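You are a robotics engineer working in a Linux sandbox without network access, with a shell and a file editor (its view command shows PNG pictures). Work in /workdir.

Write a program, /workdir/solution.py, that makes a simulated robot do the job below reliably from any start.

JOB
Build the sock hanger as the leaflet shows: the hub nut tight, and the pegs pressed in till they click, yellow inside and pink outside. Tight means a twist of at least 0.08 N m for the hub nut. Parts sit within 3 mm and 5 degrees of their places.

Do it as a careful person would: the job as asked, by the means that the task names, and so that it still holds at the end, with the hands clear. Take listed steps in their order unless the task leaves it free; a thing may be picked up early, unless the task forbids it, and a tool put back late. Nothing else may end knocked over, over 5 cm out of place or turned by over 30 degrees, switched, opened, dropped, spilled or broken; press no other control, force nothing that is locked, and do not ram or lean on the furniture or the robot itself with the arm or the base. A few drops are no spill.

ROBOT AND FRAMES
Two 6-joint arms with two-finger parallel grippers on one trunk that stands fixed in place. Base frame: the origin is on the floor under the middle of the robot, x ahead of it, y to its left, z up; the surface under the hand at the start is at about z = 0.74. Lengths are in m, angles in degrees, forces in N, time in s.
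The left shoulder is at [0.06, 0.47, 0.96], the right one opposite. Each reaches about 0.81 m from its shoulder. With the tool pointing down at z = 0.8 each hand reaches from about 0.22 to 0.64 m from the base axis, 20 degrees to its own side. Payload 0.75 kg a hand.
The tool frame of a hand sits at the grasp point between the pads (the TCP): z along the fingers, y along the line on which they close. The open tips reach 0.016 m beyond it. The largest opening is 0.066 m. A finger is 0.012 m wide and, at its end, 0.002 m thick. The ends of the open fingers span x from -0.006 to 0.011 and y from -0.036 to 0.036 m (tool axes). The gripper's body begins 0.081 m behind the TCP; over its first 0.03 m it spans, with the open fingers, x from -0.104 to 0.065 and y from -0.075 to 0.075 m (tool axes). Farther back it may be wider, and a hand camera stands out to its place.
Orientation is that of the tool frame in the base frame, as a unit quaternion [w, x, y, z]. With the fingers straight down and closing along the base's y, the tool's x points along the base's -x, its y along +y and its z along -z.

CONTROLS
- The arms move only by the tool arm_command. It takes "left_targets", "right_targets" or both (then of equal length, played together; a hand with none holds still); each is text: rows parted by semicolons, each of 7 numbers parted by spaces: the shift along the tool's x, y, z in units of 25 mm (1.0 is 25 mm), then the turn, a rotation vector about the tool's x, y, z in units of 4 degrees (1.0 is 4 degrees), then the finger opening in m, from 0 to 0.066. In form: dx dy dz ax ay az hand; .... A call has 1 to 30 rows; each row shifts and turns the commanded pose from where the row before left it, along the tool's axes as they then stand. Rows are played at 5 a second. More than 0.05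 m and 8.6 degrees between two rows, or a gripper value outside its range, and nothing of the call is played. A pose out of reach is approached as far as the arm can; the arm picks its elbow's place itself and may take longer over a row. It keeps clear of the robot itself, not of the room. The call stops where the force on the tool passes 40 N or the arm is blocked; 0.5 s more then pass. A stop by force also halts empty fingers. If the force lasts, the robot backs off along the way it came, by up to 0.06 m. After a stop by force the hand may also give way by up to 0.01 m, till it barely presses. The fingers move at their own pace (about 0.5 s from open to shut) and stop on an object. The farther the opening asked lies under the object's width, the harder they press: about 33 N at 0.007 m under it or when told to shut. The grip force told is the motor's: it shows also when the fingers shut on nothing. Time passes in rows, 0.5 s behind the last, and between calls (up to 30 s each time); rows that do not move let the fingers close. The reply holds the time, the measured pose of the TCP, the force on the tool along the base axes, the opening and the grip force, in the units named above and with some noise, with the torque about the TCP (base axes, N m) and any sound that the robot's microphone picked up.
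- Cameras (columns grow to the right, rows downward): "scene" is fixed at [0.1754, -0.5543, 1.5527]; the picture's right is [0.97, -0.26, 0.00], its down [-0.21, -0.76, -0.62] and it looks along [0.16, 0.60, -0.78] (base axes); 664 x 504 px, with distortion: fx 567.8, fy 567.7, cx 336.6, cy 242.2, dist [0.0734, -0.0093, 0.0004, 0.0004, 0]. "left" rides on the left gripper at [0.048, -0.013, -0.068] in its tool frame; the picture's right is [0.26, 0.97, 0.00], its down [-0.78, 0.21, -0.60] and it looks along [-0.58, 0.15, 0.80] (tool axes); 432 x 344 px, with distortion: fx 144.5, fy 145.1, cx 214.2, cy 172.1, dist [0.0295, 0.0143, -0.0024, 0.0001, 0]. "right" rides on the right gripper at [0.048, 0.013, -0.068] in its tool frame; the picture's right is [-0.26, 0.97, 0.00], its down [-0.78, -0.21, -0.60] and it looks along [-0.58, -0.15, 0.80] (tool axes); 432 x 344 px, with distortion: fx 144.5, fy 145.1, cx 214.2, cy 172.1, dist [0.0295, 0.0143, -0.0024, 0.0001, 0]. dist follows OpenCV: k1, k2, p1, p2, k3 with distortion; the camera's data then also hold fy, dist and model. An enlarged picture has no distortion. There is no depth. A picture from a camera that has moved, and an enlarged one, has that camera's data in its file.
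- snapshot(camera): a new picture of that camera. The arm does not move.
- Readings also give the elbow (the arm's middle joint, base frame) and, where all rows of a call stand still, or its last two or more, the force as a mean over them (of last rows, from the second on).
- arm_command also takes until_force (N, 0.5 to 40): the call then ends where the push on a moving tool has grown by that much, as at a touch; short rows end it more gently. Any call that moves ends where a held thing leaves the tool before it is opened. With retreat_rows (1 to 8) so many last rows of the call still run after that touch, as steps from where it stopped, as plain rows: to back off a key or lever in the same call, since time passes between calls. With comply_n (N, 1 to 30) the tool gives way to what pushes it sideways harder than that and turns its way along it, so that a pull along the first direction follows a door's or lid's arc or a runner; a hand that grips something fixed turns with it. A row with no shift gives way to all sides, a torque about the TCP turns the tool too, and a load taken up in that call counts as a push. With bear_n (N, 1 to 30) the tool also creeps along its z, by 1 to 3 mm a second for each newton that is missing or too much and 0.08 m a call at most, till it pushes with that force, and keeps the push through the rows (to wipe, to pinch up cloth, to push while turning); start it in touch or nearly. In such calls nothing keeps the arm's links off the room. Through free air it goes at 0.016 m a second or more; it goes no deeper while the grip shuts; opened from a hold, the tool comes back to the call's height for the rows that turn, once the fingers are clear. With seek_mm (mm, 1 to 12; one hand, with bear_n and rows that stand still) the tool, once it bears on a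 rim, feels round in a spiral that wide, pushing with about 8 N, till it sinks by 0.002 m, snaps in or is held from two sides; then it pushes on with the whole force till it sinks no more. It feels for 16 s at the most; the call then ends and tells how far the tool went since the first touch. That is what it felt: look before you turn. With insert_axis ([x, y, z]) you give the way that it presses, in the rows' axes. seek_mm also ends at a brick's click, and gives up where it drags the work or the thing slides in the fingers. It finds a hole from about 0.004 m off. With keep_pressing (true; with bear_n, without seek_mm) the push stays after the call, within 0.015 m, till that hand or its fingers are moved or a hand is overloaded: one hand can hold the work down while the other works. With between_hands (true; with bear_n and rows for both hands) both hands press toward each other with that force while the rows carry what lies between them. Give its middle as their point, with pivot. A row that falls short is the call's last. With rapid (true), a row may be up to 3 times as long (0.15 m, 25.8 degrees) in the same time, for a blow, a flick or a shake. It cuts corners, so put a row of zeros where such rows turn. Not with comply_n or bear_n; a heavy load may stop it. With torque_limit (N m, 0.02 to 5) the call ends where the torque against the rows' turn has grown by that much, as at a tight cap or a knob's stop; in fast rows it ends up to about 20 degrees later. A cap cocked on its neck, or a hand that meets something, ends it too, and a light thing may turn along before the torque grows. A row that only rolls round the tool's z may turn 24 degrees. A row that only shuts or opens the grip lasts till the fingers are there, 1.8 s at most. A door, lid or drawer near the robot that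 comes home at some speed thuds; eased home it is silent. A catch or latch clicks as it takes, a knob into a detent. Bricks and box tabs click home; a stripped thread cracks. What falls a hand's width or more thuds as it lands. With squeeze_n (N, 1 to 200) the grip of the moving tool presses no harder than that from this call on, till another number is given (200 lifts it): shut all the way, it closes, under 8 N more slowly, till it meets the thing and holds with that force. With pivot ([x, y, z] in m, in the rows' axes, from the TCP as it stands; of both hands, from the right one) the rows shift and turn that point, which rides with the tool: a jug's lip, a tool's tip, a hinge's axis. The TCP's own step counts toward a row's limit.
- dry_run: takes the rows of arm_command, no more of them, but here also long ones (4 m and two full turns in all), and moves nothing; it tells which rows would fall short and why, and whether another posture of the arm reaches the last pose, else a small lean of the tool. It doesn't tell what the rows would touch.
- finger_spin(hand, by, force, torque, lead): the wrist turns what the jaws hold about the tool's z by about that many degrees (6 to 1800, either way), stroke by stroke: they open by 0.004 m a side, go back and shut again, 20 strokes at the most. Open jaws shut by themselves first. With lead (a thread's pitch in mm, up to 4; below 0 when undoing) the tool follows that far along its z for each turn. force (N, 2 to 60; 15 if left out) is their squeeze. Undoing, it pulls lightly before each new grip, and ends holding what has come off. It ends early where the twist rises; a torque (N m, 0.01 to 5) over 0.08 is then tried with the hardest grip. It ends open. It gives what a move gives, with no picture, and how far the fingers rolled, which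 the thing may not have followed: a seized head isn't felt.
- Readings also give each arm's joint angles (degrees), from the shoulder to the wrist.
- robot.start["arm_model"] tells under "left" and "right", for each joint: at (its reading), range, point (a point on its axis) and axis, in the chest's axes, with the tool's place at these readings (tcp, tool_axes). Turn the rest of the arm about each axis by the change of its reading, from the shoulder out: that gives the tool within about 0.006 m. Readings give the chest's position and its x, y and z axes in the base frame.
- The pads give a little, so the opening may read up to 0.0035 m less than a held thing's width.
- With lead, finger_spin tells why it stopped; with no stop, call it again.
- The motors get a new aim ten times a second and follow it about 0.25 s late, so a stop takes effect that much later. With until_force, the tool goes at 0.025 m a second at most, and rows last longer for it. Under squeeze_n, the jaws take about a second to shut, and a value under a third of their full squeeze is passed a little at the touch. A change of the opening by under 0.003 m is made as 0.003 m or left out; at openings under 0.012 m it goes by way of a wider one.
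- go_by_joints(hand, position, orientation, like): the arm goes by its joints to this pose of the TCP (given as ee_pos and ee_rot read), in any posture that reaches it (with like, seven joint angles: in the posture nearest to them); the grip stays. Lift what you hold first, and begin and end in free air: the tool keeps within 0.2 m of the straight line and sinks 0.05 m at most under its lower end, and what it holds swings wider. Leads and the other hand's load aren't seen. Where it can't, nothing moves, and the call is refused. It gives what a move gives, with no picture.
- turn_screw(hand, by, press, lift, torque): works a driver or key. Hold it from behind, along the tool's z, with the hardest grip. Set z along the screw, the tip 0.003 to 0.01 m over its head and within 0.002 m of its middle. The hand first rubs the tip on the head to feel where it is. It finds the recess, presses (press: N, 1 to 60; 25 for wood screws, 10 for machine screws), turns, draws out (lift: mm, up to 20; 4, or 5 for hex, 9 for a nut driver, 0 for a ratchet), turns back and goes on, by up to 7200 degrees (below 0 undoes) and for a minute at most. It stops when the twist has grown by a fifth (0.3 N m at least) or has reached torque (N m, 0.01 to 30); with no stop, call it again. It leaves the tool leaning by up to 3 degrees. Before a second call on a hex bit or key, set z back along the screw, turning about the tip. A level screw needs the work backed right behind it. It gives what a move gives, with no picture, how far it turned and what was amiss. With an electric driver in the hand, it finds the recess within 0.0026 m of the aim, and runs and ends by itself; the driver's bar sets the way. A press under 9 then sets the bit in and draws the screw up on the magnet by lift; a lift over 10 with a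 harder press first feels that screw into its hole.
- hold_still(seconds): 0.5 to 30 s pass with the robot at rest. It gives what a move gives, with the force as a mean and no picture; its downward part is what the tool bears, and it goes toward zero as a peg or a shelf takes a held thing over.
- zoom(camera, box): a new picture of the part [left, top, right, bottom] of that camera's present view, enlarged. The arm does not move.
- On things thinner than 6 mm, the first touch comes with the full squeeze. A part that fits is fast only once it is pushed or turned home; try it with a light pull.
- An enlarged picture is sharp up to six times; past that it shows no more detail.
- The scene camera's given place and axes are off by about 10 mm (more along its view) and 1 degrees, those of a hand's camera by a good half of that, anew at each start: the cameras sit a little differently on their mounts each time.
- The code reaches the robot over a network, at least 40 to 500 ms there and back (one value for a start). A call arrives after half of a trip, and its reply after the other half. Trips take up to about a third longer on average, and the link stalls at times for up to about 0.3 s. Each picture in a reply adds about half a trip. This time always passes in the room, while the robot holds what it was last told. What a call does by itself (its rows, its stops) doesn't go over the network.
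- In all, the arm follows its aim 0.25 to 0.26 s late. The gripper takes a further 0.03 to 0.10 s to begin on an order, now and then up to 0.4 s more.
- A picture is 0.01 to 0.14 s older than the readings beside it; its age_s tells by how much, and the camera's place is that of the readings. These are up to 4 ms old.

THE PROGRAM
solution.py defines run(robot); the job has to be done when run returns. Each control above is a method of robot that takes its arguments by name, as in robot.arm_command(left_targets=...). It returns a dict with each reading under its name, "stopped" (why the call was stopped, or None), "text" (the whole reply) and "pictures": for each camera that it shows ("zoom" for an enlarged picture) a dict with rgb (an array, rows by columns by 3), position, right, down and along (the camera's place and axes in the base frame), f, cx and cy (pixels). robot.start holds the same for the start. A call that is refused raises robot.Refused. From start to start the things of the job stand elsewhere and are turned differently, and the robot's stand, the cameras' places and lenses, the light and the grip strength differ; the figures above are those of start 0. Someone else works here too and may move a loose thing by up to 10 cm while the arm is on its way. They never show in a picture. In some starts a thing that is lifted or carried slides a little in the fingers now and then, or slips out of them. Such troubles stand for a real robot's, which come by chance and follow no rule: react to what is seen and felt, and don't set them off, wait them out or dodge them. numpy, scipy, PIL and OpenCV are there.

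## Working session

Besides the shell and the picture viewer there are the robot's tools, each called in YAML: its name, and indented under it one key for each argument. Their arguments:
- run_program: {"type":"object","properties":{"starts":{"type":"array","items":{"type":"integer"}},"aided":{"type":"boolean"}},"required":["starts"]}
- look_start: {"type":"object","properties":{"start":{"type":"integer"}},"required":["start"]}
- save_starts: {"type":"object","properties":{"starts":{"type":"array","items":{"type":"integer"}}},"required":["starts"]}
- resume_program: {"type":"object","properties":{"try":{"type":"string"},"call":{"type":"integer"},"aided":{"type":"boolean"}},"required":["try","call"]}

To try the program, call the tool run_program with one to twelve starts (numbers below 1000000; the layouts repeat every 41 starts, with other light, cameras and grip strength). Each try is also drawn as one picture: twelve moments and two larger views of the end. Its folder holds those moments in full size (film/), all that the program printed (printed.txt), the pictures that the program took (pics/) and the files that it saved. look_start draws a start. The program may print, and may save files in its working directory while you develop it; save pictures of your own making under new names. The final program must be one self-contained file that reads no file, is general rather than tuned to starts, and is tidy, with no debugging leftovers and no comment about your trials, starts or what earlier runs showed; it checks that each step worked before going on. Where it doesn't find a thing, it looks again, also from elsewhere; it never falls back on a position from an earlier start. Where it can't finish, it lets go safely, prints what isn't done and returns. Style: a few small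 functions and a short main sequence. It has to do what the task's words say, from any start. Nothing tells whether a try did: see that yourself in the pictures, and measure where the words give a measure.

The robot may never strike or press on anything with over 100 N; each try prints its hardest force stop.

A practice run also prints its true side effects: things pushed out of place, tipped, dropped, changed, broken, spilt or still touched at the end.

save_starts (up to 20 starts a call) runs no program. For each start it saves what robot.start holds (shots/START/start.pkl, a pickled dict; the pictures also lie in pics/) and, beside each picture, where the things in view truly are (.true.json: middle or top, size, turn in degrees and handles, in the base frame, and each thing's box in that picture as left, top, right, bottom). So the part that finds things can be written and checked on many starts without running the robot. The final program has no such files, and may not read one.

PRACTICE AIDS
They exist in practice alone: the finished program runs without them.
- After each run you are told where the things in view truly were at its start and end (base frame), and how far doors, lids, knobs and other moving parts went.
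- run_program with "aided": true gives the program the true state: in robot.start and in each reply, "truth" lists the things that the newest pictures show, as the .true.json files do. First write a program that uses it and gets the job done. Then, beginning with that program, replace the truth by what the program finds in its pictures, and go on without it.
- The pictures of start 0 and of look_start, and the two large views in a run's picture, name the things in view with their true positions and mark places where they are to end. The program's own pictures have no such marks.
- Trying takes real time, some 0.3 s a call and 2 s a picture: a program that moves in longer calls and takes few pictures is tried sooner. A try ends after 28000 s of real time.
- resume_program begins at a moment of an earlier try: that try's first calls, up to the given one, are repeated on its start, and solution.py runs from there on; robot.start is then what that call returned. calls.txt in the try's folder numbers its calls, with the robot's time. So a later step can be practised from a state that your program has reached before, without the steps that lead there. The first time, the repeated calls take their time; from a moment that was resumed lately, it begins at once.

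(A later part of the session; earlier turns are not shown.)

```bash
cd /workdir; cat src/c_hand.py src/d_things.py
```

```text
# ---------------------------------------------------------------- hands

ON_AXIS = pose(3.6)
TIP = ON_AXIS @ pose(z=16, lean=(180, 0, 0))
RAIL = [(x, y, 95) for x in (-30, 0, 30) for y in range(-75, 76, 25)]
BODY = np.vstack([RAIL, box(-104, -65, 30, 97, 97), box(42, 62, 20, 76, 92)])
TABLE, STAND, LEAFLET_SLOPE = 740., 245., .35
LINK, STIFFNESS = 302, 200e3
GRIPPED, OFF_CENTRE = [0, 20, 0, 30, 1, 30], [0, .3, 0, 30, 1, 30]


class Hand:
    """One arm. Its poses are those of the hand frame, corrected for the tilt that its readings miss."""
    reply = None

    def __init__(self, robot, side):
        self.robot, self.side, self.sign = robot, side, 1 if side == 'left' else -1
        self.shoulder = np.array([60., 470 * self.sign, 960])
        self.gap, self.tilt, self.wood = 66, np.eye(3), None
        self.held, self.origin, self.span, self.clicked = None, None, 0, False
        self.leaflet = cKDTree([(9e3, 0)])
        data = robot.start['pictures'][side]
        self.f, self.centre = data['f'], np.array([data['cx'], data['cy']])
        self.size = np.array(data['rgb'].shape[1::-1])
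        Hand.reply = robot.start
        self.camera = inv(self.at()) @ frame(np.c_[data['right'], data['down'], data['along']],
                                             1000 * np.array(data['position']))

    def call(self, name, **arguments):
        try:
            reply = getattr(self.robot, name)(**arguments)
        except self.robot.Refused as refusal:
            raise Trouble(f'the robot refused a call ({refusal})')
        self.clicked |= 'snap' in reply['text']
        return reply

    def read(self, name):
        return np.array(Hand.reply[f'{self.side}_{name}'])

    def width(self):
        return 1000 * float(self.read('finger_gap'))

    def load(self):
        return self.read('contact_force')[2]

    def bearing(self, T):
        return heading(T[:3, 3] - self.shoulder)

    def distance(self, points):
        return norm(np.asarray(points)[..., :2] - self.shoulder[:2], axis=-1)

    def toil(self, points, spread=0):
        """How hard it is to work straight down within this distance of these places."""
        return (abs(self.distance(points) - 420) + spread - 125).clip(0) + (STAND + spread - points[..., 0]).clip(0)

    def roll(self, T):
        return wrap(yaw_of(T) - self.bearing(T) - 180)

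    def skew(self, T):
        Z = rot([0, 0, self.bearing(T)])
        return Z @ self.tilt @ Z.T

    def at(self):
        T = frame(Rotation.from_quat(np.roll(self.read('ee_rot'), -1)).as_matrix(), 1000 * self.read('ee_pos'))
        return frame(self.skew(T) @ T[:3, :3], T[:3, 3]) @ TIP

    def as_read(self, T):
        tool = T @ inv(TIP)
        tool[:3, :3] = self.skew(tool).T @ tool[:3, :3]
        return tool

    def straighten(self, T):
        """Learns the hand's tilt from a thing that lies flat on the table, and returns that thing's pose anew."""
        before = self.at()
        Z = rot([0, 0, self.bearing(before)])
        self.tilt = Z.T @ rot(-lean_of(T)) @ Z @ self.tilt
        return level(self.at() @ inv(before) @ T)

    def wrist(self, T):
        return carried(self.as_read(T), [0, 0, -200]) - self.shoulder

    def stretch(self, T):
        """How far the arm has to reach out for this pose; it ends at 606 and gets unsteady before that."""
        x, y, z = self.wrist(T)
        return max(norm([x, y, z]), LINK + norm([np.hypot(x, y) - LINK, min(z - 47, 0)]))

    def leaned(self, T, lean, swerve=0):
        """The pose with its wrist tipped toward the shoulder or, for a negative lean, away from the robot's stand."""
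        return frame(rot(rot([0, 0, self.bearing(T) * (lean > 0) + swerve]) @ [0, -lean, 0]) @ T[:3, :3], T[:3, 3])

    def viewpoint(self, T, distance):
        """A pose that has this place in view. The hand leans to keep the arm bent, and to look past the robot's stand."""
        far, near = np.clip((self.distance(T[:3, 3]) - 530) / 7, 0, 45), np.clip((330 - T[0, 3]) / 4, 0, 30)
        return self.leaned(pose(*T[:2, 3], TABLE, self.bearing(T)), far - near) @ pose(-60, 0, distance + 1.3 * far, 180)

    def strained(self, force, T=None):
        """The pose to ask for so that the soft joints press straight down by this much more."""
        T = self.at() if T is None else T
        half = self.wrist(T) / 2
        up = np.cross(np.cross(half, [0, 0, 1]), half)
        elbow = self.shoulder + half + up / norm(up) * np.sqrt(max(0, LINK ** 2 - half @ half))
        for joint in (elbow, self.shoulder):
            bend = np.degrees(np.cross(T[:3, 3] - joint, [0, 0, -force]) / STIFFNESS)
            T = pose(*joint, lean=bend) @ pose(*-joint) @ T
        return T

    def rows(self, goals, step, swing=8):
        """Steps in the tool's own axes that lead through the goals; the wrist rolls the way that avoids its stop."""
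        poses = [self.at()]
        for goal in goals:
            start = poses[-1]
            turn = np.clip(self.roll(goal), -172, 172) + self.bearing(goal) - self.roll(start) - self.bearing(start)
            tip = lean_of(goal) - lean_of(start)
            n = int(np.ceil(max(1, norm((goal - start)[:3, 3]) / step, (abs(turn) + norm(tip)) / swing)))
            poses += [pose(*(start + t * (goal - start))[:3, 3], yaw_of(start) + t * turn, lean_of(start) + t * tip)
                      for t in np.arange(1, n + 1) / n]
        tools = [self.as_read(T) for T in poses]
        return [six(inv(a) @ b) for a, b in zip(tools, tools[1:])]

    def targets(self, rows, gap):
        return {f'{self.side}_targets': ';'.join(
            ' '.join(f'{v:.4f}' for v in (*row[:3] / 25, *row[3:] / 4, gap / 1000)) for row in rows)}

    def can_reach(self, T, gap):
        return 'every row is in reach' in self.call('dry_run', **self.targets(self.rows([T], 999, 90), gap))['text']

    def play(self, rows, **options):
        """False if the call was stopped."""
        for i in range(0, len(rows), 30):
            Hand.reply = self.call('arm_command', **self.targets(rows[i:i + 30], self.gap), **options)
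            if Hand.reply['stopped']:
                return False
        return True

    def move(self, *goals, step=30):
        return self.play(self.rows(goals, step))

    def skirt(self, start, goal, radius):
        """The corners of the way between two poses: it is drawn back where a thing of this radius would brush the leaflet."""
        gaps = self.leaflet.query(np.linspace(start[:2, 3], goal[:2, 3], 30))[0]
        if gaps.min() + 5 > min(radius + 20, gaps[0], gaps[-1]):
            return [start, goal]
        return [start] + [pose(min(0, self.leaflet.mins[0] - radius - 20 - T[0, 3])) @ T for T in (start, goal)] + [goal]

    def travel(self, goal, clear=125):
        """Goes to the goal over the tops of the things on the table."""
        for _ in range(3):
            ends = [self.at(), goal]
            over = [raised(T, max(0, TABLE + clear - T[2, 3])) for T in ends]
            over = [pose(*rot([0, 0, self.bearing(T)]) @ [min(0, 570 - self.stretch(T)), 0, 0]) @ T for T in over]
            over = self.skirt(*over, max(90, self.span * bool(self.held)))
            if self.move(*over * int(norm((ends[1] - ends[0])[:2, 3]) > 25), goal):
                return
        raise Trouble(f'the {self.side} arm is blocked')

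    def land(self, goal, rise=16):
        """Comes down on the goal, always from the same side, so that the joints' friction acts alike each time."""
        aside = pose(*rot([0, 0, self.bearing(goal)]) @ [3, 7, rise + 2])
        self.move(aside @ goal, raised(goal, rise), goal, step=4)

    def press(self, force):
        """Presses down until a click is heard or the force is reached."""
        for _ in range(int(force / 2) + 2):
            if self.clicked or self.load() > force or not self.move(self.strained(min(3, 38 - self.load())), step=4):
                return

    def unload(self):
        for _ in range(4):
            if self.load() > 3:
                self.move(self.strained(-.8 * self.load()), step=5)

    def lift(self, height):
        """Takes up the joints' friction first, so that the hand rises straight."""
        self.unload()
        start = self.at()
        for _ in range(5):
            if self.at()[2, 3] < start[2, 3] + .7:
                self.move(self.strained(-3), step=5)
        self.move(raised(start, min(height, 14)), step=4)
        if height > 14:
            self.move(raised(start, height), step=12)

    def grip(self, gap):
        self.gap = gap
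        self.play([np.zeros(6)] * 2)

    def let_go(self, rise):
        self.unload()
        self.grip(min(66, self.width() + 18))
        self.held = None
        self.lift(rise)

    def rest(self):
        for _ in range(8):
            before, Hand.reply = self.at(), self.call('hold_still', seconds=.5)
            if norm((self.at() - before)[:3, 3]) < 1.5:
                return

    def zoom(self, points):
        """A picture enlarged to these points of the hand frame, or the whole view."""
        corners = np.r_[0, 0, self.size]
        if len(points):
            X = carried(inv(self.camera), points)
            at = (self.centre + self.f * X[:, :2] / X[:, 2:].clip(10)).clip(0, self.size)
            half = self.size * np.clip((np.ptp(at, axis=0) / self.size).max(), .17, 1) / 2
            middle = ((at.min(0) + at.max(0)) / 2).clip(half, self.size - half)
            corners = np.r_[middle - half, middle + half]
        reply = self.call('zoom', camera=self.side, box=[int(round(v)) for v in corners])
        Hand.reply = {**Hand.reply, **reply}
        picture = Picture(reply['pictures']['zoom'], self.at() @ self.camera, self.wood)
        self.wood = picture.wood
        return picture

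    def look(self, points=NOTHING):
        self.rest()
        return self.zoom(carried(inv(self.at()), points))

    def blockers(self):
        held = [(self.held.shape, self.at() @ self.held.place)] if self.held else []
        return [(fingers(self.width(), 70), self.at())] + held

    def find_fingers(self):
        """Measures where the camera really sits, from the fingers' outline: all that stays grey before several backgrounds."""
        self.gap, background = 62, 0
        for count, (x, y, yaw) in enumerate(((340, 200, 0), (360, 300, 20), (380, 110, -20), (330, 360, -30), (320, 150, 30))):
            self.travel(pose(x, y * self.sign, 960, 180 + yaw * self.sign))
            self.rest()
            picture = self.zoom(box(-22, 22, 54, -10, 20))
            background = np.maximum(background, np.maximum(picture.image @ [1, 0, -1], picture.image.min(2) - 120))
            if count >= 2:
                picture.image, picture.masks['dark'] = np.dstack([2 * background.clip(20, 70)] * 3), background < 45
                T = here = self.at()
                for reach in (22, 6):
                    T, match = fit(picture, [Part(fingers(self.width(), 30))], [T], (), reach, [0, 0, 0, 5, 5, 5], here)
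                if match > .41 and norm((T - here)[:3, 3]) < 25:
                    self.camera = inv(T) @ picture.eye
                    return
        raise Trouble(f'the {self.side} camera does not show its fingers')

    def find_held(self, picture):
        """Measures how the held part sits between the fingers."""
        held, here, held.match = self.held, self.at(), .45
        for reach, give, doubt in ((0, GRIPPED, 0), (8, GRIPPED, 0), (8, OFF_CENTRE, .15)):
            if held.match + doubt < .8:
                T, match = fit(picture, [Part(held.shape)], [here @ held.place], self.blockers()[:1], reach, give, here @ held.home, 100)
                if match - doubt > held.match:
                    held.place, held.match = inv(here) @ T, match


# ---------------------------------------------------------------- things

FLAT, FREE, NEARBY = [0, 0, 0, 200, 200, 0], [0, 0, 0, 3, 3, 0], [0, 0, 8, 4, 4, 0]
ASLANT, SWINGS, SCREWED = [0, 0, 0, .3, .1, 0], [2e3] * 5 + [0], [2e3, 2e3, 0, 2e3, 2e3, 2e3]
STANDS, SNAPPED = [60, 60, 600, 60, 60, 2], [600, 600, 600, 60, 60, 2]
SPINE = np.array([(x, 0, 8) for x in range(0, 111, 10)])


def turns(step, span=360):
    return [pose(yaw=yaw) for yaw in range(0, span, step)]


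class Thing:
    """A model that lies on the table, and where it was seen last."""
    give, least, sure, enough, leeway, steepest = FLAT, .48, .6, 150, 35, 16

    def __init__(self, name, parts, colour=None, area=0, turns=()):
        self.name, self.parts, self.colour, self.area = name, parts, colour, area
        self.searches = [(35, turns, self.sure), (110, turns, self.sure)]
        self.pose, self.match, self.seen_by, self.beside = None, 0., None, []

    def where(self, part):
        return self.pose @ part.in_model()

    def upright(self, part):
        return self.pose @ level(part.in_model())

    def outline(self, margin=0, part=None):
        points = np.vstack([carried(self.where(p), p.shape.points[::2]) for p in ([part] if part else self.parts)])
        return np.vstack([points + shift for shift in ring(margin, 0, n=4)]) if margin else points

    def radius(self):
        return norm((self.outline() - self.pose[:3, 3])[:, :2], axis=1).max()

    def pegs(self, colours=tuple(PEGS)):
        return [part for part in self.parts if part.shape.colour in colours]

    def possible(self, picture, T):
        return abs(T[2, 3] - TABLE) < 40 and norm(lean_of(T)) < self.steepest

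    def settled(self, T):
        return level(T)

    def hinders(self, points):
        """Whether something that lies beside the thing is under these points."""
        return False

    def refit(self, hand, picture, reach=0, moves=(pose(),), give=FLAT, least=0):
        """Moves the model to where the picture shows it. False if it does not show there."""
        guesses, places = [self.pose @ move for move in moves], [part.place for part in self.parts]
        T, self.match = fit(picture, self.parts, guesses, hand.blockers() + self.beside, reach, give, None, self.enough)
        if self.match < (least or self.least) or not self.possible(picture, T):
            for part, place in zip(self.parts, places):
                part.place = place
            return False
        self.pose = hand.straighten(T) if give is FREE else self.settled(T)
        return True

    def follow(self, hand, part):
        """Looks at the whole thing from a new posture, in which the readings may be off by a few centimetres."""
        picture = hand.look(self.outline(40))
        return self.refit(hand, picture, self.leeway, give=self.give, least=self.sure) or self.focus(hand, picture, part, 25)

    def focus(self, hand, picture, part, reach=0):
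        """Refits to a close picture of this part."""
        return self.refit(hand, picture, reach)

    def search(self, hand):
        """Looks for the thing round its last place, then closely. False if it is not there."""
        picture = hand.look(self.outline(120))
        found = any(self.refit(hand, picture, reach, moves, self.give, least) for reach, moves, least in self.searches)
        return found and self.confirm(hand, hand.look(self.outline(12)))

    def confirm(self, hand, picture):
        return self.refit(hand, picture, give=self.give, least=self.sure - .05)


class Loose(Thing):
    """A single part, which may lie aslant on another thing once it has dropped."""
    steepest = 35

    def settled(self, T):
        return T if norm(lean_of(T)) > 4 else level(T)


class Arm(Loose):
    """A loose arm. Its two ends look nearly alike, and it may lie on any side."""
    least, sure, enough, leeway = .55, .65, 220, 25

    def __init__(self, hanger):
        super().__init__('arm', [Part(ARM, pose(-55))], 'teal', 2300, turns(12, 180))
        self.beside, self.seated = [(ARM, hanger.where(arm)) for arm in hanger.arms], hanger.spokes()
        self.neighbours = NOTHING
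        self.searches = [(reach, turns(12, 180), least) for reach, least in ((35, .55), (110, .55), (110, .36))]

    def possible(self, picture, T):
        return super().possible(picture, T) and gap_to(carried(T @ pose(-55), SPINE), self.seated).mean() > 14

    def hinders(self, points):
        return gap_to(points, carried(self.pose, self.neighbours)).min() < 7

    def confirm(self, hand, picture):
        def trial(shape, turn, aslant):
            guesses = [level(self.pose) @ turn @ pose(lean=(0, pitch, 0)) for pitch in ((0, 11, -11) if aslant else [0])]
            T, match = fit(picture, [Part(shape, part.home)], guesses, hand.blockers() + self.beside, 10 * aslant,
                           ASLANT if aslant else FLAT, None, self.enough)
            return match - .07 * (shape is not ARM) - .08 * aslant, shape, T

        part, trials = self.parts[0], []
        for aslant in (False, True):
            if not any(score > .75 for score, _, _ in trials):
                trials += [trial(shape, turn, aslant) for shape in ROLLS for turn in turns(180)]
        _, part.shape, self.pose = max(trials, key=lambda trial: trial[0])
        found = self.refit(hand, picture, least=.6)
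        own = cv2.dilate(picture.outline([(part.shape, inv(picture.eye) @ self.where(part))]), np.ones((9, 9)))
        around = np.array([[(x, y, 12) for x in range(-40, 41, 2)] for y in range(-30, 31, 2) if abs(y) > 11])
        self.neighbours = around[picture.sample(picture.masks['teal'] & (own == 0), carried(self.pose, around)) > .9]
        return found


class Nut(Loose):
    """The loose nut. It has few edges, so it also has to show as a white disc."""
    least, sure, tilts = .38, .45, [pose()] + [pose(lean=lean) for lean in ring(18, 0, n=6)]

    def __init__(self):
        super().__init__('nut', [Part(NUT)], 'white', 5000, turns(360))
        self.searches.append((110, self.tilts, .3))

    def possible(self, picture, T):
        inside, around = (picture.sample(picture.masks['white'], carried(T, ring(r, 4))[None]).mean() for r in (28, 48))
        return super().possible(picture, T) and inside - around > .4 and picture.share('teal', NUT, T) < .15

    def confirm(self, hand, picture):
        self.pose = level(self.pose)
        return self.refit(hand, picture, least=.68) or self.refit(hand, picture, 10, self.tilts, ASLANT, self.sure)


class Hanger(Thing):
    """The hub with all that has been put on it."""
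    give = FREE

    def __init__(self):
        super().__init__('hub', [Part(HUB)], 'white', 7500, turns(12))

    @property
    def arms(self):
        return [part for part in self.parts if part.shape is ARM]

    @property
    def handle(self):
        """The part by which it is carried: the nut once that is on, else the hub."""
        return next((part for part in self.parts if part.shape is NUT), self.parts[0])

    def free_seats(self):
        return [seat for seat in SEATS if not any(arm.home is seat for arm in self.arms)]

    def free_arms(self, colour):
        return [arm for arm in self.arms if not any(peg.parent is arm for peg in self.pegs([colour]))]

    def swings(self):
        return np.array([yaw_of(inv(arm.home) @ arm.place) for arm in self.arms])

    def spokes(self):
        return np.reshape([carried(self.where(arm), SPINE) for arm in self.arms], (-1, 3))

    def refit(self, hand, picture, reach=0, moves=(pose(),), give=FLAT, least=0):
        before, places = self.pose, [part.place for part in self.parts]
        if len(moves) > 1:
            guesses = [before @ move for move in moves]
            self.pose, reach = level(fit(picture, self.parts, guesses, hand.blockers(), reach, FLAT, None, self.enough)[0]), 0
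            self.find_hook(picture)
            self.find_swings(picture, hand.blockers())
        if super().refit(hand, picture, reach, give=give, least=least):
            for arm, swing in zip(self.arms, self.swings()):
                arm.place = arm.home @ pose(yaw=np.clip(swing, -15, 15))
            return True
        self.pose = before
        for part, place in zip(self.parts, places):
            part.place = place
        return False

    def confirm(self, hand, picture):
        """A coloured part also counts as seen where its colour fills its outline."""
        found = super().confirm(hand, picture)
        for part in self.arms + self.pegs():
            part.match = np.maximum(part.match, picture.share(part.shape.colour, part.shape, self.where(part)))
        return found

    def focus(self, hand, picture, part, reach=0):
        """An arm that bears a peg is fitted on its own, as a close picture of its end shows little of the hub."""
        arm = part.parent or part
        pegs = [peg for peg in self.pegs() if peg.parent is arm]
        if not pegs:
            return self.refit(hand, picture, reach)
        end, stem = arm.place @ HOLES['pink'], Part(ARM, inv(HOLES['pink']))
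        branch = Thing('arm', [stem] + [Part(peg.shape, peg.home @ pose(yaw=yaw_of(peg.place)), SNAPPED, stem) for peg in pegs])
        branch.pose = self.pose @ end
        branch.beside = [(other.shape, self.where(other)) for other in self.parts if other not in [arm] + pegs]
        found = branch.refit(hand, picture, reach, give=NEARBY)
        self.pose, self.match = level(branch.pose @ inv(end)), branch.match
        return found

    def find_hook(self, picture):
        hook = np.array([(x, 0, 3) for x in range(50, 90, 5)] + [(x, y, 3) for x, y in HOOK[1:]])
        turned = np.array([carried(self.pose @ pose(yaw=yaw), hook) for yaw in range(360)])
        shares = gaussian_filter1d(picture.sample(picture.masks['white'], turned).mean(1), 1.5, mode='wrap')
        if shares.max() > .3:
            self.pose = self.pose @ pose(yaw=shares.argmax())

    def find_swings(self, picture, blockers):
        hidden = picture.outline([(shape, inv(picture.eye) @ T) for shape, T in blockers]) > 0
        coloured = np.where(hidden, .6, picture.masks['teal'] | picture.masks['peg'])
        strip = np.array([[(x, y, 15.5) for x in range(20, 116, 4)] for y in (-4, 0, 4)])
        for arm in self.arms:
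            places = [arm.place] + [arm.home @ pose(yaw=swing) for swing in range(-16, 17, 2)]
            shares = [picture.sample(coloured, carried(self.pose @ place, strip)).mean() for place in places]
            if max(shares) > max(shares[0] + .1, .65):
                arm.place = places[np.argmax(shares)]


class Board(Thing):
    """The board with the pegs that still stand in it. It looks much the same when it is a row of slots off."""
    give, rows = FREE, [pose(x, y) for x in (0, -50, 50) for y in (0, -46, 46)]

    def __init__(self):
        pegs = [Part(peg, raised(slot, BOARD_TOP), STANDS) for slot, peg in zip(SLOTS, itertools.cycle(PEGS.values()))]
        super().__init__('peg board', [Part(PLATE)] + pegs, 'peg', 1e5, turns(10))
        self.searches.insert(0, (25, turns(360), self.sure))

    def follow(self, hand, part):
        return self.refit(hand, hand.look(self.outline(40)), 25, self.rows, FREE, self.sure - .05)

    def confirm(self, hand, picture):
        """Also tells the pegs' colours: the pinkest ones are pink."""
        def pinkness(peg):
            return picture.share('pink', peg.shape, self.where(peg)) - picture.share('yellow', peg.shape, self.where(peg))

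        if not self.refit(hand, picture, 0, self.rows, FREE, self.sure):
            return False
        yellow = len(self.pegs(['yellow']))
        for rank, peg in enumerate(sorted(self.pegs(), key=pinkness)):
            peg.shape = PEGS['yellow' if rank < yellow else 'pink']
        return True
```

```bash
cd /workdir; cat src/e_table.py src/f_handling.py
```

```text
# ---------------------------------------------------------------- the table

CELL = 5
GRID = np.stack(np.meshgrid(np.arange(150, 850, CELL), np.arange(-600, 700, CELL), [TABLE + 8], indexing='ij'), -1)[:, :, 0]


def smoothed(mask, operation, diameter):
    disc = cv2.getStructuringElement(cv2.MORPH_ELLIPSE, (diameter // CELL | 1,) * 2)
    return cv2.morphologyEx(np.pad(mask, 15).astype(np.uint8), operation, disc)[15:-15, 15:-15] > 0


def regions(mask):
    count, labels = cv2.connectedComponents(mask.astype(np.uint8))
    return [labels == k for k in range(1, count)]


def cheapest(cost):
    return GRID[np.unravel_index(cost.argmin(), cost.shape)]


def cell_of(T):
    return tuple(((T[:2, 3] - GRID[0, 0, :2]) / CELL).round().astype(int).clip(0, np.array(GRID.shape[:2]) - 1))


class Table:
    """The two hands and what they know of the table: its free top, the patches of colour on it, and the things."""

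    def __init__(self, robot):
        self.hands = self.left, self.right = Hand(robot, 'left'), Hand(robot, 'right')
        self.hanger, self.board, self.nut = Hanger(), Board(), Nut()
        self.patches, self.wood, self.room = [], {}, None

    def park(self, hand):
        rest = pose(290, 450 * hand.sign, 1000, 180)
        if norm((hand.at() - rest)[:3, 3]) > 50:
            hand.travel(rest, 150)

    def use(self, hand):
        for other in self.hands:
            if other is not hand:
                self.park(other)
        return hand

    def survey(self, hands, shift=0):
        """Charts the table from three places a hand."""
        self.patches = []
        for hand in hands:
            self.wood[hand] = np.zeros(GRID.shape[:2], bool)
            self.use(hand).gap = 0 if hand.held else 66
            for x, y, lean in ((320, 260, -14), (350, 210, 10), (400, 170, 30)):
                hand.travel(pose(x, (y + shift) * hand.sign, 1030, 180 - 15 * hand.sign, (0, -lean, 0)))
                self.wood[hand] |= self.chart(hand.look())

    def chart(self, picture):
        """Notes the patches of colour that lie on the table top, and returns where bare wood shows."""
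        wood = smoothed(picture.sample(~np.any(list(picture.masks.values()), 0), GRID) > .5, cv2.MORPH_OPEN, 15)
        top = smoothed(wood, cv2.MORPH_CLOSE, 125)
        for colour, height in (('white', 0), ('teal', 0), ('peg', 45)):
            coloured = picture.sample(picture.masks[colour], GRID + (0, 0, height)) > .5
            self.patches += [(colour, GRID[region]) for region in regions(top & coloured) if region.sum() > 30]
        return wood

    def cells(self, colour):
        """The patches of this colour, but for the drawings on the leaflet."""
        return [cells for c, cells in self.patches if c == colour and np.median(self.left.leaflet.query(cells[:, :2])[0]) > 5]

    def find_leaflet(self, top):
        """Tells the hands where the leaflet stands: it makes the largest notch in the far side of the table top."""
        top = binary_fill_holes(max(regions(top), key=np.sum)).astype(np.uint8)
        notches = cv2.fillConvexPoly(top.copy(), cv2.convexHull(cv2.findNonZero(top)), 1) - top
        notches = smoothed(notches * (GRID[..., 0] > STAND + 200), cv2.MORPH_OPEN, 35)
        leaflet = max(regions(notches), key=np.sum, default=notches)
        for hand in self.hands:
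            hand.leaflet = cKDTree(np.vstack([GRID[leaflet][:, :2], (9e3, 0)]))
        return leaflet

    def measure_room(self):
        """How far each cell is from the leaflet, the robot's stand and the sides of the area that the parts lie in."""
        wood = np.any(list(self.wood.values()), 0)
        parts = np.vstack([self.plate(), self.hanger.outline(), self.nut.outline()])
        leaflet = self.find_leaflet(wood | (gap_to(GRID, parts) < 12))
        parts = np.vstack([parts, self.loose_arms()])
        low, high = parts.min(0) - 55, parts.max(0) + 55
        top = smoothed(wood, cv2.MORPH_CLOSE, 125) & (GRID[..., :2] > low[:2]).all(2) & (GRID[..., 1] < high[1])
        self.room = gap_to(GRID, GRID[leaflet | ~top & (gap_to(GRID, parts) > 15)])

    def pegs(self, but=None):
        things = [thing for thing in (self.board, self.hanger) if thing is not but]
        return np.reshape([thing.where(peg)[:3, 3] for thing in things for peg in thing.pegs()], (-1, 3))

    def plate(self):
        return carried(self.board.pose, [(x, y, 0) for x in range(-72, 73, 12) for y in range(-91, 92, 13)])

    def loose_arms(self):
        """The teal cells that do not belong to the hanger."""
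        patches = [cells[gap_to(cells, self.hanger.spokes()) > 26] for cells in self.cells('teal')]
        return np.vstack([cells for cells in patches if len(cells) > 30] + [NOTHING])

    def clutter(self, thing):
        """Points of all that is in the way of this thing, but for the loose arms."""
        loose = [self.hanger] + [self.nut] * (self.hanger.handle.shape is not NUT)
        return np.vstack([self.plate()] + [other.outline() for other in loose if other is not thing])

    def headroom(self, thing, start, goal):
        """How high the thing has to be carried on its way."""
        radius = thing.radius()
        corners = np.array([T[:3, 3] for T in self.left.skirt(start, goal, max(90, radius))])
        way = np.linspace(corners[:-1], corners[1:], 30).reshape(-1, 3)
        if gap_to(way, self.pegs(thing)).min() < max(radius + 12, 120) or way[:, 0].min() - radius < STAND - 85:
            return 115
        return 48 if gap_to(way, np.vstack([self.clutter(thing), self.loose_arms()])).min() < radius + 5 else 14

    def crowding(self, thing, radius):
        """For each cell: the cost of having less room than this round the thing."""
        room = np.minimum(self.room, gap_to(GRID, self.clutter(thing)))
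        return 3 * (radius - room).clip(0) + .1 * (radius + 30 - room).clip(0)

    def spots(self, thing, cost, beside=NOTHING):
        """For many turns of the thing: the cheapest place, with its cost, at which it and the points beside it lie clear."""
        arms, outline, spots = self.loose_arms(), thing.outline(), []
        if isinstance(thing, Arm):
            arms = arms[gap_to(arms, outline) > 25]
        outline = np.vstack([carried(inv(thing.pose), outline), beside])
        gap = gap_to(GRID, np.vstack([self.clutter(thing), arms]))
        touching = (20 * (20 - gap).clip(0) + (40 - gap).clip(0)).astype(np.float32)
        for turn in turns(10):
            footprint = np.zeros((71, 71), np.uint8)
            footprint[tuple((carried(turn, outline)[:, :2].T / CELL + 35.5).astype(int))] = 1
            total = cost + cv2.dilate(touching, footprint)
            spots.append((total.min(), pose(*cheapest(total)[:2], thing.pose[2, 3]) @ turn))
        return spots

    def candidates(self, thing):
        """The places of the patches that may be the thing, the most likely first."""
        patches = self.cells(thing.colour)
        if thing is self.board and patches:
            patches = [np.vstack(patches)] + patches
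        if thing is self.nut and not self.hanger.arms:
            patches = [cells for cells in patches if gap_to(cells, self.hanger.outline()).mean() > 22]
        patches.sort(key=lambda cells: abs(np.log(len(cells) * CELL ** 2 / thing.area)))
        return [pose(*np.median(cells, 0)[:2], TABLE) for cells in patches]

    def inspect(self, thing, place, hand=None):
        """Goes to look for the thing round this place."""
        if hand is None or hand.distance(place[:3, 3]) > 760:
            hand = min(self.hands, key=lambda hand: hand.distance(place[:3, 3]))
        before, thing.pose = thing.pose, place
        self.use(hand).gap = 0 if hand.held else 66
        for _ in range(3):
            place = thing.pose
            hand.travel(hand.viewpoint(place, 150 + 8 * min(len(thing.parts) - 1, 8)))
            found = thing.search(hand)
            if norm((thing.pose - place)[:2, 3]) < 45:
                break
        thing.pose, thing.seen_by = (thing.pose, hand) if found else (before, None)
        return found

    def find(self, thing, hand=None, afresh=False):
        """Makes sure of the thing's place, as this hand sees it, and clears the way for that hand."""
        if afresh or not thing.seen_by or hand not in (thing.seen_by, None):
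            self.locate(thing, hand)
        if hand:
            self.use(hand)

    def locate(self, thing, hand):
        """Looks where the thing was last, then wherever a fresh survey suggests."""
        if thing.pose is not None and self.inspect(thing, thing.pose, hand):
            return
        for shift in (0, -70, 70):
            if thing.pose is not None or shift:
                self.survey(self.hands, shift)
            tried = NOTHING
            for place in self.candidates(thing):
                if len(tried) < 4 and gap_to(place[:3, 3], tried) > 50:
                    tried = np.vstack([tried, place[:3, 3]])
                    if self.inspect(thing, place, hand):
                        return
        raise Trouble(f'the {thing.name} is not to be seen')


# ---------------------------------------------------------------- handling

# How a kind of part is taken: the fingers' opening before and after, the height that clears it, the grips,
# the leans that may be added to them, each with its swerve to the side, and the force with which it is pressed in.
UPRIGHT = [(0, 0)]
Hold = namedtuple('Hold', 'opening width hover grips leans push', defaults=(UPRIGHT, 0))
Plan = namedtuple('Plan', 'hand start grip goal')

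AROUND, FLIPS, CLICK = range(0, 360, 20), turns(180), 36
LEANS = [(lean, 0) for lean in (0, 8, 12, 16, 20, 24, 32, 40, 46, -10, -20, -30, -40)]
LEANS += itertools.product((16, 22, 28, 36, 44), (-40, -20, 20, 40))
PITCHES = [pose(lean=(0, pitch, 0)) for pitch in (0, 7, -7, 14, -14, 21, -21, 28, -28, 35, -35, 42, -42)]
ARM_GRIPS = [pose(x, 0, 3.5, yaw) for x in (38, 75) for yaw in (180, 0)]
HOLDS = {**{shape: Hold(30, 14.7 if roll % 180 else 10.9, 22, ARM_GRIPS, LEANS) for shape, roll in ROLLS.items()},
         HUB: Hold(30, 10.2, 20, [pose(0, 0, 19.5, yaw) for yaw in AROUND], LEANS),
         NUT: Hold(49, 29.7, 20, [pose(0, 0, 9, yaw) for yaw in AROUND], LEANS),
         **{peg: Hold(30, 10.9, 60, [pose(0, 0, 10, 180) @ pitch for pitch in PITCHES], push=28) for peg in PEGS.values()}}
TOPS = {**dict.fromkeys(ROLLS, [(x, 0, 15.5) for x in (0, 55, 110)]), HUB: ring(37, 15.6, n=6),
        NUT: np.vstack([ring(27, 4, n=8), ring(10, 19, n=4)])}


def effort(hand, T, opening, pegs):
    """0 for an easy pose of the hand, more for an awkward one, and infinite if it is out of reach or collides."""
    stretch, body = hand.stretch(T), carried(T, BODY)
    if stretch > 592 or body[:, 2].min() < TABLE + 15:
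        return np.inf
    jaws = carried(T, np.vstack([finger(side * opening / 2, (0, 25, 50, 75)) for side in (1., -1.)]))
    body_gap, jaws_gap = (gap_to(points[points[:, 2] < TABLE + 84], pegs).min(initial=99) for points in (body, jaws))
    leaflet_gap = hand.leaflet.query(body[:, :2] - np.outer(body[:, 2] - TABLE, (LEAFLET_SLOPE, 0)))[0].min()
    if body_gap < 22 or jaws_gap < 5 or leaflet_gap < 10 or jaws[:, 0].min() < STAND - 80:
        return np.inf
    roll, cramped = abs(hand.roll(T)), max(0, STAND - 40 - jaws[:, 0].min(), 240 - hand.distance(T[:3, 3]))
    tight = max(0, 16 - jaws_gap, 30 - body_gap, 20 - leaflet_gap)
    return max(0, stretch - 552) ** 2 / 25 + 3 * max(0, roll - 165) + roll / 100 + 2 * (cramped + tight)


def plan(table, hands, hold, starts, goals, limits=(999, 999), moved=None):
    """The easiest way to take a part at one of the starts and move it to one of the goals, each given with its cost.

    The limits are those of the effort at both ends. The plan's grip is the hand's pose in the part's frame.
    """
    def reachable(hand, T):
        key = hand, *six(T).round()
        if key not in verdicts and len(verdicts) < 80:
            verdicts[key] = table.use(hand).can_reach(T, hold.opening)
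        return verdicts.get(key)

    options, verdicts, pegs = [], {}, (table.pegs(), table.pegs(moved))
    for hand, (i, start), grip, (lean, swerve) in itertools.product(hands, enumerate(starts), hold.grips, hold.leans):
        T = hand.leaned(start @ grip @ pose(z=6), lean, swerve) @ pose(z=-6)
        T, aslant = raised(T, hold.opening / 2 * abs(T[2, 1])), abs(T[2, 1])
        first = effort(hand, T, hold.opening, pegs[0]) if aslant * max(40, hold.opening + hold.width) < 16 else np.inf
        if moved and moved.hinders(carried(T, [(0, side * (hold.opening / 2 + 2), 0) for side in (1, -1)])):
            first += 26
        for k, (cost, goal) in enumerate(goals if first < limits[0] else ()):
            last = effort(hand, goal @ inv(start) @ T, hold.opening, pegs[1])
            if last < limits[1]:
                posture = 60 * aslant + norm(lean_of(T)) + abs(swerve) / 2
                options.append((cost + first + last + posture, Plan(hand, i, inv(start) @ T, k)))
    for _, choice in sorted(options, key=lambda option: option[0]):
        hand, goal = choice.hand, goals[choice.goal][1] @ choice.grip
        if reachable(hand, starts[choice.start] @ choice.grip) and reachable(hand, hand.strained(hold.push, goal)):
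            return choice
    return None


def hover(hand, thing, part, grip, height):
    """Comes down on the grip, which is given in the part's frame, and looks twice on the way."""
    def goal(height):
        return raised(thing.upright(part) @ grip, height)

    hand.travel(goal(height + 35))
    if thing.follow(hand, part):
        hand.land(goal(height))
        if thing.focus(hand, hand.look(thing.outline(30, part)), part, 6):
            return hand.land(goal(0), rise=height)
    raise Trouble(f'the {thing.name} is not where it was')


def approach(hand, thing, part, grip):
    """Brings the open fingers down round the part and shuts them."""
    hold = HOLDS[part.shape]
    hand.gap = hold.opening
    hover(hand, thing, part, grip, hold.hover)
    hand.grip(0)
    if abs(hand.width() - hold.width) > 3.5:
        hand.let_go(hold.hover + 20)
        raise Trouble(f'the fingers missed the {thing.name}')


def take(hand, thing, part, grip, height):
    approach(hand, thing, part, grip)
    hand.held = Part(part.shape, inv(grip), GRIPPED)
    hand.origin, hand.span, thing.seen_by = thing.upright(part), thing.radius(), None
    hand.held.place = inv(hand.at()) @ hand.origin
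    hand.lift(height)
    check_held(hand)


def check_held(hand):
    if abs(hand.width() - HOLDS[hand.held.shape].width) > 3.5:
        hand.held = None
        raise Trouble('a part slipped out of the fingers')


def set_down(hand, goal, height):
    """Carries the held part at this height and lowers it till it meets the table."""
    goal = goal @ inv(hand.held.home)
    hand.travel(raised(goal, min(height, 25)), goal[2, 3] + height - TABLE)
    check_held(hand)
    for depth in range(0, 21, 4):
        hand.move(raised(goal, -depth), step=4)
        if hand.at()[2, 3] > goal[2, 3] - depth + 3:
            return


def put(hand, goal, height=100):
    set_down(hand, pose(*goal[:2, 3], hand.origin[2, 3], yaw_of(goal)), height)
    hand.let_go(40)


def drag(table, hands, thing, part):
    """Slides a thing that cannot be gripped to an easier place, with the tips of the shut fingers pressed on its top."""
    away = norm(GRID - thing.pose[:3, 3], axis=2)
    cost = np.minimum(*(hand.toil(GRID, 35) for hand in table.hands)) + table.crowding(thing, 45) + 4 * (away - 70).clip(0)
    spots = [spot for _, spot in table.spots(thing, 3 * cost)]
    spot = min(spots, key=lambda spot: abs(wrap(yaw_of(spot) - yaw_of(thing.pose))))
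    shift, start = pose(*(spot - thing.pose)[:2, 3]), thing.where(part)
    hold = Hold(0, 0, 22, [pose(*top, yaw) for top in TOPS[part.shape] for yaw in range(0, 360, 30)], LEANS)
    choice = plan(table, hands, hold, [start], [(0, shift @ start)], moved=thing)
    if not choice:
        raise Trouble(f'the {thing.name} is out of reach')
    hand = choice.hand
    table.find(thing, hand)
    hand.gap = 0
    hover(hand, thing, part, choice.grip, hold.hover)
    hand.press(hand.load() + 6)
    hand.move(shift @ hand.at(), step=5)
    hand.lift(40)
    thing.pose, thing.seen_by = shift @ thing.pose, None


def bring(table, thing, part, spots):
    """Moves the thing to one of the spots or, if neither hand can, between the hands, from where the other one can."""
    free = [hand for hand in table.hands if not hand.held]
    between = np.maximum(*(hand.toil(GRID) for hand in table.hands)) + (STAND + 45 - GRID[..., 0]).clip(0)
    handover = table.spots(thing, between + table.crowding(thing, thing.radius()))
    there = norm((min(handover, key=lambda spot: spot[0])[1] - thing.pose)[:2, 3]) < 30
    for spots, limits in ((spots, (35, 60)), (spots, (90, 90)) if there else (handover, (35, 60))):
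        goals = [(cost, spot @ part.place) for cost, spot in spots if cost < min(cost for cost, _ in spots) + 40]
        choice = plan(table, free, HOLDS[part.shape], [thing.where(part)], goals, limits, thing)
        if choice:
            table.find(thing, choice.hand)
            goal = goals[choice.goal][1]
            height = table.headroom(thing, thing.pose, goal)
            take(choice.hand, thing, part, choice.grip, min(height, 45))
            put(choice.hand, goal, height)
            thing.pose = goal @ inv(part.place)
            return
    drag(table, free, thing, part)


def compare(hand, hanger, part):
    """The held part's offset from its seat, from one picture of both."""
    check_held(hand)
    toward = pose(*hanger.where(part)[:3, 3], yaw_of(hand.at()))
    picture = hand.look(np.vstack([carried(toward, box(-45, 75, 55, 0, 20)), carried(hand.at() @ hand.held.place, part.shape.middle)]))
    hand.find_held(picture)
    if not (hanger.focus(hand, picture, part) and hanger.match > .62 or hanger.focus(hand, picture, part, 12)):
        raise Trouble('the hanger is not where it was')
    return six(inv(hanger.where(part)) @ hand.at() @ hand.held.place)[:3]


def insert(hand, hanger, part, contact, clear=125):
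    """Lowers the held part till it has entered its seat, which it first meets at the height of contact.

    Returns how far it is still above its place. A peg is pressed home at once: half in, it would lift the hanger.
    """
    def goal(height):
        return raised(level(hanger.where(part)), contact + height) @ inv(hand.held.place)

    for shift in [(0, 0, 0)] * 2 + list(ring(1, 0, n=4)):
        hand.travel(goal(45), clear)
        check_held(hand)
        if not hanger.follow(hand, part):
            raise Trouble('the hanger is not where it was')
        compare(hand, hanger, part)
        hand.land(goal(12))
        compare(hand, hanger, part)
        hand.land(pose(*shift) @ goal(-4), rise=22)
        if part.shape.colour in PEGS:
            hand.press(CLICK)
            if hand.clicked:
                return 0
            hand.unload()
        offset = compare(hand, hanger, part)
        for sunk, aside in ((2.5, 2), (2, 1.2), (2, 1.2)):
            if offset[2] > contact - sunk and norm(offset[:2]) < aside:
                hand.press(hand.load() + 4)
                offset = compare(hand, hanger, part)
        if offset[2] < contact - 2 and norm(offset[:2]) < 3.5:
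            return offset[2]
        hand.lift(14)
    raise Trouble('a part does not go into its seat')


def leave(table, hand, part):
    """Lets go of the held part, and counts it to the hanger unless a fresh look shows its seat empty."""
    hanger = table.hanger
    hand.let_go(HOLDS[part.shape].hover + 20)
    hanger.parts.append(part)
    table.find(hanger, hand, afresh=True)
    if part.match < .3 and not part.fast:
        hanger.parts.remove(part)
        raise Trouble('a part did not stay in its seat')
```

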